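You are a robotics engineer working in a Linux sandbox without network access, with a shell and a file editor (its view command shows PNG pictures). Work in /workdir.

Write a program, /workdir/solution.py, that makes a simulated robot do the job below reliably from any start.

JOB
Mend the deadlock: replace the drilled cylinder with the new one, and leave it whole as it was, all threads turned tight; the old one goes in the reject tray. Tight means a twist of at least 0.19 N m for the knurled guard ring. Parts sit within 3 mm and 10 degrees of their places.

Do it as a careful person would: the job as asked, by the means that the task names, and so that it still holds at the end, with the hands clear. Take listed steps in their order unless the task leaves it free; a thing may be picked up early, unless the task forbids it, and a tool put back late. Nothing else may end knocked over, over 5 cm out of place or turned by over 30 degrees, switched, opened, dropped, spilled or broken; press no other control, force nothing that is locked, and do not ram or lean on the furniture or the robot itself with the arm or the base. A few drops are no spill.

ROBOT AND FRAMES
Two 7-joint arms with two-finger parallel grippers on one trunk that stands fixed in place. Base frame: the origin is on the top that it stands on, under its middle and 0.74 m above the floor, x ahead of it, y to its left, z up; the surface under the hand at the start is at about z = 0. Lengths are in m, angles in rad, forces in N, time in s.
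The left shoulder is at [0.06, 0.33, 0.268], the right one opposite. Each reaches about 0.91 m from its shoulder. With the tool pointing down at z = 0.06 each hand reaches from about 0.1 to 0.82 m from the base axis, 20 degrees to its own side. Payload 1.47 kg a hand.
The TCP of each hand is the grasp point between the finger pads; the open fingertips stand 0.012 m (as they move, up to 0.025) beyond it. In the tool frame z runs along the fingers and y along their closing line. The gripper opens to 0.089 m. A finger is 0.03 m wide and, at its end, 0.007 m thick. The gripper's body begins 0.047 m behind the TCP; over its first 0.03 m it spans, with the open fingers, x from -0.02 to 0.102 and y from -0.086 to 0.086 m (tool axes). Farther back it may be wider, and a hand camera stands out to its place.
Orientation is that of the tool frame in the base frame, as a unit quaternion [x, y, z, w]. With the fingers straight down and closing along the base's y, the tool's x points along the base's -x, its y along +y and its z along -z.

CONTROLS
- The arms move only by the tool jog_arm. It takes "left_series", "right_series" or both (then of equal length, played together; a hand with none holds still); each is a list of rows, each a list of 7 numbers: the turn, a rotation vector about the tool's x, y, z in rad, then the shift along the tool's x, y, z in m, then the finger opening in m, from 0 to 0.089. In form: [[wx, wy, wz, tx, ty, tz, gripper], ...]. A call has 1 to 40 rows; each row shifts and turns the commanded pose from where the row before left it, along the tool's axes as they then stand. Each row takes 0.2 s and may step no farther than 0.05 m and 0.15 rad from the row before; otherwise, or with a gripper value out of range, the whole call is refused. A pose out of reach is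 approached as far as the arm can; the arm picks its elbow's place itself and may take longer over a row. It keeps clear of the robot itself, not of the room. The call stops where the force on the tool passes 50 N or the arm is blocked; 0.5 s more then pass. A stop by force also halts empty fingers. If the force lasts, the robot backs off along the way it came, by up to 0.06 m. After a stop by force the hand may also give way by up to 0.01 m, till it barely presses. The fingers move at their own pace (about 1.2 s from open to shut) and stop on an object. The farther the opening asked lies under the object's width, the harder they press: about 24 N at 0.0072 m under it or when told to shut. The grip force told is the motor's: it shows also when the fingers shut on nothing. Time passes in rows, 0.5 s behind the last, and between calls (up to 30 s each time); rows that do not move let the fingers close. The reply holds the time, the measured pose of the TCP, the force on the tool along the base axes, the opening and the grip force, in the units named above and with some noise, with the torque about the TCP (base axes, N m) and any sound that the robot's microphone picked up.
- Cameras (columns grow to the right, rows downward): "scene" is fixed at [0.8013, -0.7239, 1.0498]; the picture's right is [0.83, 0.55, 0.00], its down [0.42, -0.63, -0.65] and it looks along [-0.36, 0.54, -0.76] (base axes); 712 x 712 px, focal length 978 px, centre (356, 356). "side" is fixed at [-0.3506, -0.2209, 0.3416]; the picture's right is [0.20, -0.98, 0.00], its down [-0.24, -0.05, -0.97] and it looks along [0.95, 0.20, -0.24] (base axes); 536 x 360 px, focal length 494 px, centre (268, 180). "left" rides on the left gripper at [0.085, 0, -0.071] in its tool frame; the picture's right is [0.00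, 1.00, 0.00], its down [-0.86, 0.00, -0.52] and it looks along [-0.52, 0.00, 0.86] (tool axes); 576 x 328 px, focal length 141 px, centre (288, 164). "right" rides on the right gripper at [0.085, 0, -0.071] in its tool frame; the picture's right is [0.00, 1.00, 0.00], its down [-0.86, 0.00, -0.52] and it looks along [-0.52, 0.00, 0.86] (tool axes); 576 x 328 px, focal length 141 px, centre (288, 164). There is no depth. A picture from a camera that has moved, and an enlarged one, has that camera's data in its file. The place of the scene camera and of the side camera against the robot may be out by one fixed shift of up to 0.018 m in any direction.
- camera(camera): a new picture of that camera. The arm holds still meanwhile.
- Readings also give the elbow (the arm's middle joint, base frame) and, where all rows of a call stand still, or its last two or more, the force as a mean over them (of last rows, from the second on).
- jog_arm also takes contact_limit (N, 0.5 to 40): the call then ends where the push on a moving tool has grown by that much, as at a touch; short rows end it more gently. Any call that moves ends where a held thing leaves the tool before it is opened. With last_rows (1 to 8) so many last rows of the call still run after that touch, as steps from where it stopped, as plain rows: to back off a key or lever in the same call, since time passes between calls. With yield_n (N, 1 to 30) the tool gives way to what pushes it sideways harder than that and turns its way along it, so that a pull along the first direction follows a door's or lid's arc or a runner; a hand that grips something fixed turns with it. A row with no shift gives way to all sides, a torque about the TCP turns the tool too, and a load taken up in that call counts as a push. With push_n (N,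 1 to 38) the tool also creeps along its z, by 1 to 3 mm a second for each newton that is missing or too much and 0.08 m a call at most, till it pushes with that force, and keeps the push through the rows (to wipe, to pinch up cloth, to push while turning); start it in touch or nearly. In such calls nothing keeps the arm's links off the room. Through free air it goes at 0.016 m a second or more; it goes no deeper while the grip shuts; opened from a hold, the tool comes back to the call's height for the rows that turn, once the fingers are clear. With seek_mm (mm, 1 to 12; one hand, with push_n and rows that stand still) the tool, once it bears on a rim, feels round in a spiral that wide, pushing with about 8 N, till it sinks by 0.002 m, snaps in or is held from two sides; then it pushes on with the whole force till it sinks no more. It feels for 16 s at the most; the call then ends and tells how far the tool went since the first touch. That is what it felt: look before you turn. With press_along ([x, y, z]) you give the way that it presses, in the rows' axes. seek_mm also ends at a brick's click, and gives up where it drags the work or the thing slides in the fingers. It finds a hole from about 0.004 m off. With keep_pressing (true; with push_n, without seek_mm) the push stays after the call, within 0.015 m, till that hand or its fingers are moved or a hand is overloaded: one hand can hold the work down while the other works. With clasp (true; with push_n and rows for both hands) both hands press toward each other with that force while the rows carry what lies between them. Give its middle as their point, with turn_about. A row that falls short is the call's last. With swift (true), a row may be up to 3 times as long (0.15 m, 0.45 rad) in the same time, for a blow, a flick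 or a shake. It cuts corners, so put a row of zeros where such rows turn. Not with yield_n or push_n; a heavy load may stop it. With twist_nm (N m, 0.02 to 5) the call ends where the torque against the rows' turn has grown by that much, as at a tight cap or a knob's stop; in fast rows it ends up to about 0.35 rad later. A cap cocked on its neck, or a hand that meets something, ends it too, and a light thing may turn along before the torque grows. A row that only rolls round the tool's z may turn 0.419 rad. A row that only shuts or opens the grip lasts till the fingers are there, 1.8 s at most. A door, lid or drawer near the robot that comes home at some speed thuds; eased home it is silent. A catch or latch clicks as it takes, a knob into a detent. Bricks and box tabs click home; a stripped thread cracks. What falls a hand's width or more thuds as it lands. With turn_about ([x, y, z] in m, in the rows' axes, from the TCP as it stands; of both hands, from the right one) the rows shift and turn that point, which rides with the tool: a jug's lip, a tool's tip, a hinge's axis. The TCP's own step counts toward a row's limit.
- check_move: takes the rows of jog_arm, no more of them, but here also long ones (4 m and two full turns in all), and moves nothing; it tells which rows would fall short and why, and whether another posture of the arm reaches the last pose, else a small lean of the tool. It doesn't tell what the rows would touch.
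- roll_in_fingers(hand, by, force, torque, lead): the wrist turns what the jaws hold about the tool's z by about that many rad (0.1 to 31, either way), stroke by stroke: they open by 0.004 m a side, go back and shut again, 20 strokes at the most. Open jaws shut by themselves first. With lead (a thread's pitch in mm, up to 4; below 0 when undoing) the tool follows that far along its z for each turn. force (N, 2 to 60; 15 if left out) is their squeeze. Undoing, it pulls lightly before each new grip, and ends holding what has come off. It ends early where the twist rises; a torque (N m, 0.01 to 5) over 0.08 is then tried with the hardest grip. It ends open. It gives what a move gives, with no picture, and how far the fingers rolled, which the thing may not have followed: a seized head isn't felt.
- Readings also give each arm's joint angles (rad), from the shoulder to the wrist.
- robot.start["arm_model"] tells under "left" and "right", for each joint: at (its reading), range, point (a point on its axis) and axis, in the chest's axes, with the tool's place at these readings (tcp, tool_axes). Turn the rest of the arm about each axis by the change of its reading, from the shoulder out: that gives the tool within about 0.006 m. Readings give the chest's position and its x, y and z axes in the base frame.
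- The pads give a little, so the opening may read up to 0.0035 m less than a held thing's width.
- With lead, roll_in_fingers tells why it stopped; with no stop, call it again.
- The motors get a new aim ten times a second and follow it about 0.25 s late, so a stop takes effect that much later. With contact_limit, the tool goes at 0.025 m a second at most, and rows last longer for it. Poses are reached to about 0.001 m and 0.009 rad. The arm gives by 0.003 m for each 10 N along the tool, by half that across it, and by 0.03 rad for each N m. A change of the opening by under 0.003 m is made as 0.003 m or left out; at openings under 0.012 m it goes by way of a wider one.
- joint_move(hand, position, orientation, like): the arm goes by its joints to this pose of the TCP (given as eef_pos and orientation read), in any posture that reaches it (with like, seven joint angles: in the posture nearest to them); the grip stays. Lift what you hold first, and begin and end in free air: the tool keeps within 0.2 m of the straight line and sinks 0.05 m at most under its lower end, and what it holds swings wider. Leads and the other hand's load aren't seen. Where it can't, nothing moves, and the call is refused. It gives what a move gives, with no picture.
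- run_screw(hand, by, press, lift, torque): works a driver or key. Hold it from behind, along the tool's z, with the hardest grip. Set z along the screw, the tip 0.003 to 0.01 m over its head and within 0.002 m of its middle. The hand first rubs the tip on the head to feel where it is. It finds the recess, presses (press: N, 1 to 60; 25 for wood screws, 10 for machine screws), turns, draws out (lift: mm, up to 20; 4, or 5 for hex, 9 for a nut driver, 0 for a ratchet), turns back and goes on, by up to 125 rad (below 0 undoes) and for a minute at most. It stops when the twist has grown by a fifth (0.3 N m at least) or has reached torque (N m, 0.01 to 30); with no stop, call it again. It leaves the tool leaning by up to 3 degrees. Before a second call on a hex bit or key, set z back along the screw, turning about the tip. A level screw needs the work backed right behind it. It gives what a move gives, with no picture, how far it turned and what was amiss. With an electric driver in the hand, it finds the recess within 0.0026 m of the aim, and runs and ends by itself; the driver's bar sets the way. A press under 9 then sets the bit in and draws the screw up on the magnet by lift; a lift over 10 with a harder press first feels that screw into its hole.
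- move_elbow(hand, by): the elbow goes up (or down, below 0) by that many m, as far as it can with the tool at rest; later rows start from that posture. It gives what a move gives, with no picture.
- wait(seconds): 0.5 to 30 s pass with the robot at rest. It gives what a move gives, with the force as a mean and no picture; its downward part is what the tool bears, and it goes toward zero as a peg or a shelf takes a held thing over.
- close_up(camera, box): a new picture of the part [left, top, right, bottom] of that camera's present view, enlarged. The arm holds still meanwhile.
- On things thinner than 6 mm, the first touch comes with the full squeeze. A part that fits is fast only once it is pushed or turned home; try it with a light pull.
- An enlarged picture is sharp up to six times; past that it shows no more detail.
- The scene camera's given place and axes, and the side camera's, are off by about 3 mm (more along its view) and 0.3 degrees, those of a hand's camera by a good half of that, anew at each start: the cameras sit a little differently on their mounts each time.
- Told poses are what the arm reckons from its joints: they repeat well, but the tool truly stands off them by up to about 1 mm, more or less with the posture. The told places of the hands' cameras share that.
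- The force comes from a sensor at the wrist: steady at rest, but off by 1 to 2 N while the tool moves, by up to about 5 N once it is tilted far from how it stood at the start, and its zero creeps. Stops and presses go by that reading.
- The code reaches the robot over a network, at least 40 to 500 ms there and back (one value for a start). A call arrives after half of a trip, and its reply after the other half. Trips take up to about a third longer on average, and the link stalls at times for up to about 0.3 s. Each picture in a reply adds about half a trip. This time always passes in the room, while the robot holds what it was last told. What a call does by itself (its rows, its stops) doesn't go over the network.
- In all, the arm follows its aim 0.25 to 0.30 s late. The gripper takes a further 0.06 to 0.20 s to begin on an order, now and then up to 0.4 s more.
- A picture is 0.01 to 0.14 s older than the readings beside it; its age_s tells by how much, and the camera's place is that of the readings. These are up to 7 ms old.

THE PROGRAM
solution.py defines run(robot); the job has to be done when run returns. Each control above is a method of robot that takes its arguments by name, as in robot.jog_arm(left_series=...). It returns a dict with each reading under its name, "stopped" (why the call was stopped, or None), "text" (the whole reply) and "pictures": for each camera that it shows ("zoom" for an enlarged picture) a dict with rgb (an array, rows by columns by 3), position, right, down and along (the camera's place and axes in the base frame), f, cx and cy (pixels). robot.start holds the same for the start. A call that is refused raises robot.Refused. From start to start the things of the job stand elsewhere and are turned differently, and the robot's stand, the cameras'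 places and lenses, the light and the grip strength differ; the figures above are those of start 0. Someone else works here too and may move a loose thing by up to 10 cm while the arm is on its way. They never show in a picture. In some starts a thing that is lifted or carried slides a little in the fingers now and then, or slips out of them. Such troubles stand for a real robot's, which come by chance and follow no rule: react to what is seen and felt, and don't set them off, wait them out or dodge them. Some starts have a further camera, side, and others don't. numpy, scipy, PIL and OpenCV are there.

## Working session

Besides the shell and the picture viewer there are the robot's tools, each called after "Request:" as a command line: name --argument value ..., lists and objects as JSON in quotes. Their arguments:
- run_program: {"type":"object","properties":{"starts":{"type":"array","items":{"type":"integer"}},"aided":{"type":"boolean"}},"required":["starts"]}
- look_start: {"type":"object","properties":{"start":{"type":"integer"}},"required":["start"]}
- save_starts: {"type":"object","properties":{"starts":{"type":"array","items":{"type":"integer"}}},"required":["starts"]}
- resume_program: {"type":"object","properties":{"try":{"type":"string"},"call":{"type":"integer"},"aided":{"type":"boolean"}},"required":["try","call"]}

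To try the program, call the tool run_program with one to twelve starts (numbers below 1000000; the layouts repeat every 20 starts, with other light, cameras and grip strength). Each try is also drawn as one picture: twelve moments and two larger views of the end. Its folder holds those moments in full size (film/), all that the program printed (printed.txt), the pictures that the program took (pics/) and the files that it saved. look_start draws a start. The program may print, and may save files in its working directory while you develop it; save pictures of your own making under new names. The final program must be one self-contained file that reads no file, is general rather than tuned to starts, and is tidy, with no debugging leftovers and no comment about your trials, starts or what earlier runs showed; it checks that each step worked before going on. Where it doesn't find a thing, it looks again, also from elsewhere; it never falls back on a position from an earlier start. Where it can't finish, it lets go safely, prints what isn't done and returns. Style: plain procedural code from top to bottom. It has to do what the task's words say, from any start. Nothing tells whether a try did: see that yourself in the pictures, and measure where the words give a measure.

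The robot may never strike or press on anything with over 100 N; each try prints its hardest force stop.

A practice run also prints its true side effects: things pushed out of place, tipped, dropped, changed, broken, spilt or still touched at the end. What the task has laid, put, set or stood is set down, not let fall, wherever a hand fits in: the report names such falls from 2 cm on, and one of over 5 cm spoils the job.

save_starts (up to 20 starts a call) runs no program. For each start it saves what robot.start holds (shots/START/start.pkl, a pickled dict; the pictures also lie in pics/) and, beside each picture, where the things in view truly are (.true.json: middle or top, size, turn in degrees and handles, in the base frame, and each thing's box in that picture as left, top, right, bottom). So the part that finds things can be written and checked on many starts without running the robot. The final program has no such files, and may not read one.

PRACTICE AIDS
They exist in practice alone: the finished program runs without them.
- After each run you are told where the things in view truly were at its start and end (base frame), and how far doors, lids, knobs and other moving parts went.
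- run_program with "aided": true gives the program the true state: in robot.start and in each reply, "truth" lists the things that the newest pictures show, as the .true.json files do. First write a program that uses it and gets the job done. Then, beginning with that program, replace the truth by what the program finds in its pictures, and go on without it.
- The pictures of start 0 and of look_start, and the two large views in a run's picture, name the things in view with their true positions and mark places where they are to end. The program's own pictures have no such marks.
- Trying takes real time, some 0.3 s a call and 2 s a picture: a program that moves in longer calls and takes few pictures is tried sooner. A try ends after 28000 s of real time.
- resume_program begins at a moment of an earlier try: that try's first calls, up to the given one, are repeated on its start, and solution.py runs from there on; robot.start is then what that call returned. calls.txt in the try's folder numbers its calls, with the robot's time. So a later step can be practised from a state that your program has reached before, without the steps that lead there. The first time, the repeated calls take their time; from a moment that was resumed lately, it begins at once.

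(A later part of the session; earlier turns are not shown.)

```bash
cd /workdir && head -150 runs/010_start0/printed.txt | cut -c1-230
```

```text
   0.0 LOOK_AROUND [458.6 -47.    0. ] 0.33
  15.4   fit find_lock lock s=0.59 [450.6 -50.4   0. ] dir 0.0 tilt 90.0  n=13923 0.8s
  15.4   fit find_leaflet leaflet s=0.43 [507.8 132.8   0. ] dir -20.0 tilt 90.0 ERR [ -28.2  -88.2 -133. ] yaw -20.0 tilt 0 n=18417 0.6s
  15.4   fit spot_tray reject tray s=0.45 [253.9 -55.1   0. ] dir 179.4 tilt 90.0 ERR [  3.9  -0.1 -15. ] yaw 0.0 tilt 0 n=13024 0.6s
  15.4   fit spot_part new cylinder s=0.51 [ 479.2 -184.1   13.2] dir 69.4 tilt 8.9 ERR [ 0.7 -3.8 -6.8] yaw -101.0 tilt 0 n=1272 1.6s
  21.8   fit calibrate guard ring s=0.71 [452.3 -51.4  59.4] dir 0.0 tilt 0.0 ERR [ 2.3 -1.4  0.4] yaw 0.0 tilt 0 n=137 0.1s
  26.4   fit calibrate guard ring s=0.69 [450.5 -47.9  59.4] dir 0.0 tilt 0.0 ERR [0.5 2.1 0.4] yaw 0.0 tilt 0 n=137 0.1s
  30.4   fit calibrate guard ring s=0.52 [448.8 -51.2  58.7] dir 0.0 tilt 0.0 ERR [-1.2 -1.2 -0.3] yaw 0.0 tilt 0 n=137 0.1s
  30.4    calibrate [450.5 -50.2   0. ] 0.00 cam [-1.3  1.8  0.1] tint 0.23
  30.4    plan_grip [ 477.3 -189.1   30.5] wrist 0.89 lean 0.30
  33.5   fit glance new cylinder s=0.69 [ 478.3 -179.9   20.6] dir 0.0 tilt 0.0 ERR [-0.2  0.4  0.6] yaw -101.0 tilt 0 n=489 0.1s
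  33.5    colour new cylinder 0.42 True
  33.5   fit keyway_turn keyway s=0.61 [ 478.6 -180.    40. ] dir -97.0 tilt 90.0 ERR [ 0.2  0.3 20. ] yaw -101.0 tilt 0 n=79 0.0s
  33.5 BRING guard ring bench
  33.5    plan_grip [450.5 -50.2  77.1] wrist 0.90 lean 0.00
  35.1   fit glance guard ring s=0.68 [450.4 -49.9  58.8] dir 0.0 tilt 0.0 ERR [ 0.4  0.1 -0.2] yaw 0.0 tilt 0 n=503 0.1s
  35.1 PICK guard ring bench
  40.1  jog r 9 {'contact_limit': 8} [450.1 -51.   72.7] F [-0.2, -0.1, 0.0] Tz 0.0 w 0.0721 0.0 q7 2.091 
  41.3  jog r 1  [449.9 -51.1  72.7] F [-0.9, -0.2, 0.2] Tz -0.03 w 0.0553 23.8 q7 2.091 
  47.8  jog r 1 {'contact_limit': 8} [449.3 -50.1  74. ] F [-0.2, 0.9, 0.1] Tz 0.01 w 0.0553 23.6 q7 -2.436 stopped in row 1 (right hand): the force on the tool changed by as much as was asked
  48.9  jog r 1  [450.  -50.9  73.9] F [-0.3, 0.0, 0.2] Tz 0.0 w 0.0721 0.0 q7 -2.429 
  52.9  jog r 1 {'contact_limit': 8} [449.6 -49.8  72.8] F [-0.3, 0.0, 0.0] Tz 0.0 w 0.0721 0.1 q7 2.089 
  54.3  jog r 1  [450.1 -49.9  73. ] F [-0.2, -0.1, 0.4] Tz -0.04 w 0.0553 23.8 q7 2.1 
  60.8  jog r 1 {'contact_limit': 8} [450.6 -50.1  73.9] F [0.6, -0.7, 0.3] Tz 0.04 w 0.0549 23.7 q7 -2.428 stopped in row 1 (right hand): the force on the tool changed by as much as was asked
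  62.0  jog r 1  [450.3 -49.7  73.7] F [-0.1, 0.2, 0.2] Tz 0.01 w 0.0717 0.2 q7 -2.417 
  65.9  jog r 1 {'contact_limit': 8} [451.  -50.7  73.5] F [0.0, -0.2, 0.2] Tz 0.0 w 0.0717 0.1 q7 2.133 
  67.3  jog r 1  [450.1 -50.5  73.1] F [-2.8, 0.4, 0.4] Tz 0.02 w 0.0556 24.0 q7 2.133 
  73.7  jog r 1 {'contact_limit': 8} [449.6 -50.1  74.4] F [0.0, 0.8, -0.1] Tz 0.03 w 0.0556 23.4 q7 -2.4 stopped in row 1 (right hand): the force on the tool changed by as much as was asked
  74.9  jog r 1  [450.2 -51.   74.1] F [-0.1, 0.1, 0.1] Tz 0.0 w 0.0717 0.1 q7 -2.402 
  79.0  jog r 1 {'contact_limit': 8} [449.7 -50.7  73. ] F [-0.2, -0.2, 0.1] Tz 0.0 w 0.0717 0.1 q7 2.169 
  80.6  jog r 1  [450.  -50.6  73.3] F [-0.2, -0.3, 0.5] Tz -0.02 w 0.0563 24.1 q7 2.169 
  86.8  jog r 1 {'contact_limit': 8} [450.2 -50.3  78.5] F [-1.1, -0.1, -1.8] Tz 0.0 w 0.0563 24.0 q7 -2.402 
  88.9  jog r 2 {'contact_limit': 20} [450.1 -50.7 112.3] F [-0.4, 0.0, -1.9] Tz 0.0 w 0.0563 23.6 q7 -2.395 
  88.9 SET_DOWN guard ring bench
  88.9    plan_release [ 375.5 -200.2   25.2] wrist 2.20 lean 0.00
  92.4   fit check_hold guard ring s=0.71 [ 377.4 -199.1   60.7] dir -120.9 tilt 0.1 ERR [ 0.4 -0.1 -0.3] yaw -6.0 tilt 0 n=132 0.1s
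  92.4   fit check_hold guard ring s=0.75 [ 377.2 -199.1   60.9] dir -39.1 tilt 0.6 ERR [ 0.2 -0.1 -0.1] yaw -6.0 tilt 0 n=1188 0.1s
  92.4    check_hold news 1.0 hold [-0.6  0.4 11.2] tilt 0.1
  95.7  jog r 11 {'contact_limit': 3} [ 375.5 -200.1   26.2] F [-0.3, -0.4, -1.9] Tz 0.0 w 0.056 24.2 q7 -2.204 stopped in row 11 (right hand): the force on the tool changed by as much as was asked
  96.9  jog r 1  [ 375.6 -200.1   26.2] F [-0.4, -0.2, 0.3] Tz 0.0 w 0.0756 0.1 q7 -2.204 
  98.5    plan_grip [ 372.8 -198.    27.6] wrist 2.19 lean -0.30
  99.7   fit glance guard ring s=0.63 [ 376.8 -200.4   14.3] dir 0.0 tilt 0.0 ERR [ 0.8 -0.4 -0.7] yaw -10.0 tilt 0 n=489 0.1s
  99.7 BRING collar bench
  99.7    plan_grip [450.5 -50.2  79.1] wrist 2.20 lean 0.00
 102.3   fit glance collar s=0.70 [450.8 -50.3  60.6] dir 0.0 tilt 0.0 ERR [ 0.8 -0.3 -0.4] yaw 0.0 tilt 0 n=503 0.2s
 102.3 PICK collar bench
 102.3    plan_grip [450.8 -50.3  79.1] wrist 2.20 lean 0.00
 104.0  jog r 1  [451.2 -50.9 115.2] F [-0.2, -0.2, 0.1] Tz 0.0 w 0.0595 0.1 q7 -2.166 
 106.2  jog r 8 {'contact_limit': 6} [450.5 -49.6  78.9] F [-0.5, -0.4, 0.1] Tz 0.01 w 0.0595 0.0 q7 -2.145 
 107.6  jog r 1  [450.5 -49.6  78.9] F [-0.5, -0.5, 0.0] Tz 0.01 w 0.0388 24.1 q7 -2.145 
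 109.5  jog r 2 {'contact_limit': 20} [450.1 -49.3 112.2] F [-0.3, -0.3, -0.5] Tz 0.0 w 0.0388 24.2 q7 -2.159 
 109.5 SET_DOWN collar bench
 109.5    plan_release [625.1 -50.   25.8] wrist 2.20 lean 0.00
 113.0   fit check_hold collar s=0.72 [625.2 -49.1  52.7] dir -97.6 tilt 0.2 ERR [ 1.2 -0.1 -0.3] yaw -10.0 tilt 0 n=132 0.1s
 113.0   fit check_hold collar s=0.74 [625.3 -49.2  52.5] dir 177.8 tilt 0.5 ERR [ 1.3 -0.2 -0.5] yaw -10.0 tilt 0 n=1188 0.1s
 113.0    check_hold news 0.6 hold [-0.4  0.5 18.6] tilt 0.1
 116.3  jog r 11 {'contact_limit': 3} [625.9 -50.   26. ] F [0.0, -0.4, 0.4] Tz 0.0 w 0.0385 23.9 q7 -2.155 stopped in row 11 (right hand): the force on the tool changed by as much as was asked
 117.4  jog r 1  [625.8 -50.   26. ] F [-0.2, -0.1, 0.2] Tz -0.01 w 0.0595 0.0 q7 -2.155 
 119.2    plan_grip [631.3 -54.5  29.5] wrist 1.91 lean 0.30
 120.7   fit glance collar s=0.77 [626.3 -50.3   7.2] dir 0.0 tilt 0.0 ERR [ 0.3 -0.3 -0.8] yaw -11.0 tilt 0 n=489 0.1s
 120.7 BRING drilled cylinder tray
 120.7    plan_grip [450.5 -50.2  80.4] wrist 1.90 lean 0.00
 122.8   fit glance drilled cylinder s=0.45 [449.6 -48.9  51.8] dir 0.0 tilt 0.0 ERR [-0.4  0.6  1.8] yaw 0.0 tilt 0 n=503 0.1s
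 122.8 LOOK_AROUND [450.5 -50.2  50.4] 0.14
 133.0   fit spot_part drilled cylinder s=0.54 [451.8 -50.8  50.4] dir 143.3 tilt 6.2 ERR [ 1.8 -1.3  0.4] yaw 0.0 tilt 0 n=34385 3.6s
 133.0    plan_grip [451.8 -50.8  80.4] wrist -2.10 lean 0.00
 137.7   fit glance drilled cylinder s=0.48 [450.6 -55.3  56.3] dir 0.0 tilt 0.0 ERR [ 0.6 -5.8  6.3] yaw 0.0 tilt 0 n=503 0.2s
 137.7 LOOK_AROUND [451.8 -50.8  50.4] 0.04
 138.7  jog r 1  [452.1 -50.8 120.5] F [-0.5, 0.0, -0.1] Tz 0.0 w 0.0889 0.1 q7 2.096 
 139.5  jog r 1  [452.3 -50.5 119.2] F [-0.4, -0.1, -0.1] Tz 0.0 w 0.0889 0.0 q7 2.108 
 147.2   fit study drilled cylinder s=0.55 [450.3 -50.3  50.8] dir 70.8 tilt 1.9 ERR [ 0.3 -0.8  0.8] yaw 0.0 tilt 0 n=996 1.1s
 147.2    colour drilled cylinder -0.12 True
 147.2 PICK drilled cylinder tray
 147.2    plan_grip [450.3 -50.3  80.8] wrist 2.10 lean 0.00
 149.7  jog r 1  [450.8 -50.7 114.9] F [-0.3, -0.4, -0.1] Tz -0.01 w 0.0486 0.0 q7 -2.025 
 151.9  jog r 7 {'contact_limit': 6} [449.7 -50.7  81. ] F [-0.3, -0.2, 0.0] Tz 0.01 w 0.0486 0.1 q7 -1.979 
 153.2  jog r 1  [449.7 -50.6  81.2] F [-0.3, 0.0, 0.2] Tz 0.01 w 0.029 23.8 q7 -1.977 
 155.3  jog r 2 {'contact_limit': 20} [449.4 -50.4 119.1] F [-0.4, -0.2, -0.2] Tz -0.01 w 0.0136 0.0 q7 -2.016 stopped in row 2 (right hand): the held thing left the tool
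the drilled cylinder slipped out of the fingers; trying again
 156.5  jog r 1  [449.4 -50.4 119.1] F [-0.4, -0.3, -0.2] Tz -0.01 w 0.0297 0.1 q7 -2.016 
 157.3  jog r 1  [449.6 -50.8 125.5] F [-0.2, 0.0, -0.4] Tz 0.0 w 0.0297 0.1 q7 -2.021 
 157.3    plan_grip [449.8 -50.6  80.4] wrist 2.10 lean 0.00
 158.6  jog r 1  [450.1 -50.4 114.5] F [-0.4, -0.3, 0.0] Tz 0.0 w 0.0889 0.0 q7 -2.019 
 158.6   fit glance drilled cylinder s=0.47 [450.  -49.8  52.2] dir 0.0 tilt 0.0 ERR [-1.   0.7  2.2] yaw 0.0 tilt 0 n=503 0.1s
 158.6 LOOK_AROUND [449.8 -50.6  50.4] 0.14
 161.0  jog r 1  [449.9 -50.3 181.7] F [-0.5, -0.2, -0.3] Tz 0.0 w 0.0889 0.0 q7 -2.066 
 168.7   fit spot_part drilled cylinder s=0.54 [450.5 -48.9  50.4] dir -80.0 tilt 5.1 ERR [-0.5  1.6  0.4] yaw 0.0 tilt 0 n=34376 3.3s
 168.7    plan_grip [450.5 -48.9  80.4] wrist -2.10 lean 0.00
 173.2   fit glance drilled cylinder s=0.47 [451.  -55.7  55.9] dir 0.0 tilt 0.0 ERR [ 0.  -5.2  5.9] yaw 0.0 tilt 0 n=503 0.1s
 173.2 LOOK_AROUND [450.5 -48.9  50.4] 0.04
 174.2  jog r 1  [450.9 -48.9 119.3] F [-0.3, -0.2, -0.1] Tz -0.01 w 0.0889 0.0 q7 2.145 
 175.0  jog r 1  [450.1 -49.6 120.5] F [-0.2, -0.1, -0.3] Tz 0.0 w 0.0889 0.1 q7 2.143 
 182.4   fit study drilled cylinder s=0.52 [451.4 -50.2  50.6] dir -151.7 tilt 0.9 ERR [0.4 0.3 0.6] yaw 0.0 tilt 0 n=996 1.2s
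 182.4    colour drilled cylinder -0.12 True
 182.4 PICK drilled cylinder tray
 182.4    plan_grip [451.4 -50.2  80.6] wrist 2.10 lean 0.00
 185.0  jog r 1  [451.1 -50.4 115.3] F [-0.4, 0.0, -0.1] Tz 0.01 w 0.0486 0.0 q7 -1.953 
 187.2  jog r 7 {'contact_limit': 6} [451.  -49.9  79.8] F [-0.4, -0.4, 0.1] Tz 0.0 w 0.0486 0.0 q7 -1.904 
 188.5  jog r 1  [450.9 -50.1  79.8] F [-0.8, -0.8, 0.2] Tz 0.0 w 0.029 23.8 q7 -1.904 
 190.6  jog r 2 {'contact_limit': 20} [451.3 -50.5 119. ] F [-0.4, -0.1, -1.8] Tz 0.0 w 0.029 23.4 q7 -1.963 
 190.6 SET_DOWN drilled cylinder tray
 190.6    plan_release [253.3 -55.1  53.3] wrist 2.20 lean 0.00
 193.9   fit spot_tray reject tray s=0.40 [248.  -55.1   0. ] dir 0.0 tilt 90.0 ERR [ -2.   -0.1 -15. ] yaw 0.0 tilt 0 n=9024 0.3s
 193.9   fit check_hold drilled cylinder s=0.61 [252.9 -54.9  67.1] dir -156.6 tilt 0.9 ERR [-0.5 -0.2  2.1] yaw 25.0 tilt 0 n=132 0.1s
 193.9   fit check_hold drilled cylinder s=0.64 [253.9 -54.8  65.5] dir -124.4 tilt 0.4 ERR [ 0.5 -0.1  0.5] yaw 25.0 tilt 0 n=1188 0.1s
 193.9    check_hold news 1.9 hold [ 0.7 -0.1 27.8] tilt 0.6
 197.3  jog r 10 {'contact_limit': 3} [253.2 -54.8  53.7] F [-0.2, -0.1, -1.8] Tz 0.01 w 0.029 24.2 q7 -2.344 stopped in row 10 (right hand): the force on the tool changed by as much as was asked
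 198.7  jog r 1  [253.2 -54.7  53.8] F [-0.4, -0.3, 0.1] Tz 0.01 w 0.0486 0.1 q7 -2.344 
 200.1    plan_grip [252.5 -54.9  54. ] wrist 2.20 lean 0.00
 201.5  jog r 1  [253.3 -54.5 114.7] F [-0.5, -0.3, 0.1] Tz 0.01 w 0.0889 0.0 q7 -2.466 
 201.5   fit glance drilled cylinder s=0.77 [252.8 -54.6  25.2] dir 0.0 tilt 0.0 ERR [0.4 0.1 1.2] yaw 25.0 tilt 0 n=489 0.2s
 201.5    colour drilled cylinder -0.12 True
 201.5 BRING new cylinder lock
 201.5    plan_grip [ 478.2 -180.1   50. ] wrist 0.80 lean 0.00
 205.4   fit glance new cylinder s=0.72 [ 478.4 -179.9   20.8] dir 0.0 tilt 0.0 ERR [-0.   0.4  0.8] yaw -101.0 tilt 0 n=489 0.1s
 205.4    colour new cylinder 0.27 True
 205.4   fit keyway_turn keyway s=0.55 [ 478.4 -180.4   40. ] dir -100.1 tilt 90.0 ERR [-0.  -0.1 20. ] yaw -101.0 tilt 0 n=79 0.0s
 205.4 PICK new cylinder lock
 205.4    plan_grip [ 478.3 -180.3   50. ] wrist 0.80 lean 0.00
 207.0  jog r 1  [ 477.7 -179.4  114.4] F [-0.3, -0.3, 0.2] Tz 0.0 w 0.0486 0.0 q7 -0.737 
 210.2  jog r 13 {'contact_limit': 6} [ 479.2 -180.2   49.4] F [-0.5, -0.4, -0.1] Tz 0.0 w 0.0486 0.0 q7 -0.585 
 211.6  jog r 1  [ 479.2 -180.3   49.4] F [-0.7, 0.1, 0.0] Tz 0.0 w 0.0287 24.0 q7 -0.576 
 212.9 INSERT new cylinder 0.0
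 216.2   fit check_hold new cylinder s=0.64 [450.8 -49.2  89.5] dir -169.7 tilt 0.3 ERR [-0.3  0.3  0.5] yaw -1.0 tilt 0 n=132 0.1s
 216.2   fit check_hold new cylinder s=0.67 [451.1 -49.3  89.4] dir 175.1 tilt 0.9 ERR [0.1 0.2 0.4] yaw -1.0 tilt 0 n=1188 0.1s
 216.2   fit keyway_turn keyway s=0.82 [450.6 -49.1 109.5] dir 1.5 tilt 90.0 ERR [-0.4  0.4 20.5] yaw -1.0 tilt 0 n=79 0.0s
 216.2    check_hold news 0.9 hold [-0.1 -0.  29. ] tilt 0.1
 220.5  jog r 7 {'contact_limit': 5} [450.9 -50.2  79.5] F [-0.3, -0.5, -1.8] Tz 0.0 w 0.0287 23.8 q7 -1.908 stopped in row 7 (right hand): the force on the tool changed by as much as was asked
 221.7  jog r 1  [450.2 -50.6  79.6] F [-0.4, -0.4, 0.1] Tz 0.0 w 0.0493 0.1 q7 -1.908 
 222.7    plan_grip [450.7 -50.1  80.4] wrist 2.20 lean 0.00
 224.0  jog r 1  [450.6 -50.5 114.5] F [-0.4, -0.1, 0.1] Tz 0.0 w 0.0889 0.0 q7 -1.93 
 224.0   fit glance new cylinder s=0.64 [450.6 -49.6  51.3] dir 0.0 tilt 0.0 ERR [-0.5 -0.1  1.3] yaw -3.0 tilt 0 n=503 0.2s
 224.0    colour new cylinder -0.09 False
 224.0 LOOK_AROUND [450.7 -50.1  50.4] 0.14
 226.4  jog r 1  [450.9 -49.9 182.1] F [-0.5, -0.4, 0.0] Tz 0.0 w 0.0889 0.1 q7 -1.958 
 233.9   fit spot_part new cylinder s=0.48 [450.4 -50.6  51.1] dir 67.9 tilt 3.8 ERR [-0.7 -1.1  1.1] yaw -3.0 tilt 0 n=1463 1.7s
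 233.9    plan_grip [450.4 -50.6  81.1] wrist -2.10 lean 0.00
 236.7   fit glance new cylinder s=0.46 [450.9 -50.2  51.4] dir 0.0 tilt 0.0 ERR [-0.1 -0.7  1.4] yaw -3.0 tilt 0 n=503 0.2s
 236.7 LOOK_AROUND [450.4 -50.6  51.1] 0.04
 237.8  jog r 1  [450.8 -50.2 120. ] F [-0.2, -0.4, 0.0] Tz 0.01 w 0.0889 0.1 q7 2.238 
 238.6  jog r 1  [450.3 -51.4 119.8] F [-0.1, -0.7, -0.2] Tz -0.01 w 0.0889 0.1 q7 2.224 
 246.3   fit study new cylinder s=0.54 [450.8 -49.7  50.7] dir 66.1 tilt 0.1 ERR [-0.3 -0.2  0.7] yaw -3.0 tilt 0 n=996 1.1s
 246.3    colour new cylinder 0.17 True
 246.3   fit keyway_turn keyway s=0.61 [450.3 -49.4  70.7] dir 0.2 tilt 90.0 ERR [-0.7  0.1 20.7] yaw -3.0 tilt 0 n=79 0.0s
 246.3   fit keyway_turn keyway s=0.61 [450.3 -49.4  70.7] dir 0.2 tilt 90.0 ERR [-0.7  0.1 20.7] yaw -3.0 tilt 0 n=79 0.0s
 246.3 BRING collar lock
 246.3    plan_grip [631.1 -55.   29.5] wrist 1.91 lean 0.30
 249.3   fit glance collar s=0.77 [626.4 -50.7   7.2] dir 0.0 tilt 0.0 ERR [ 0.4 -0.7 -0.8] yaw -11.0 tilt 0 n=489 0.2s
 249.3 PICK collar lock
 249.3    plan_grip [631.1 -55.5  29.5] wrist 1.91 lean 0.30
```

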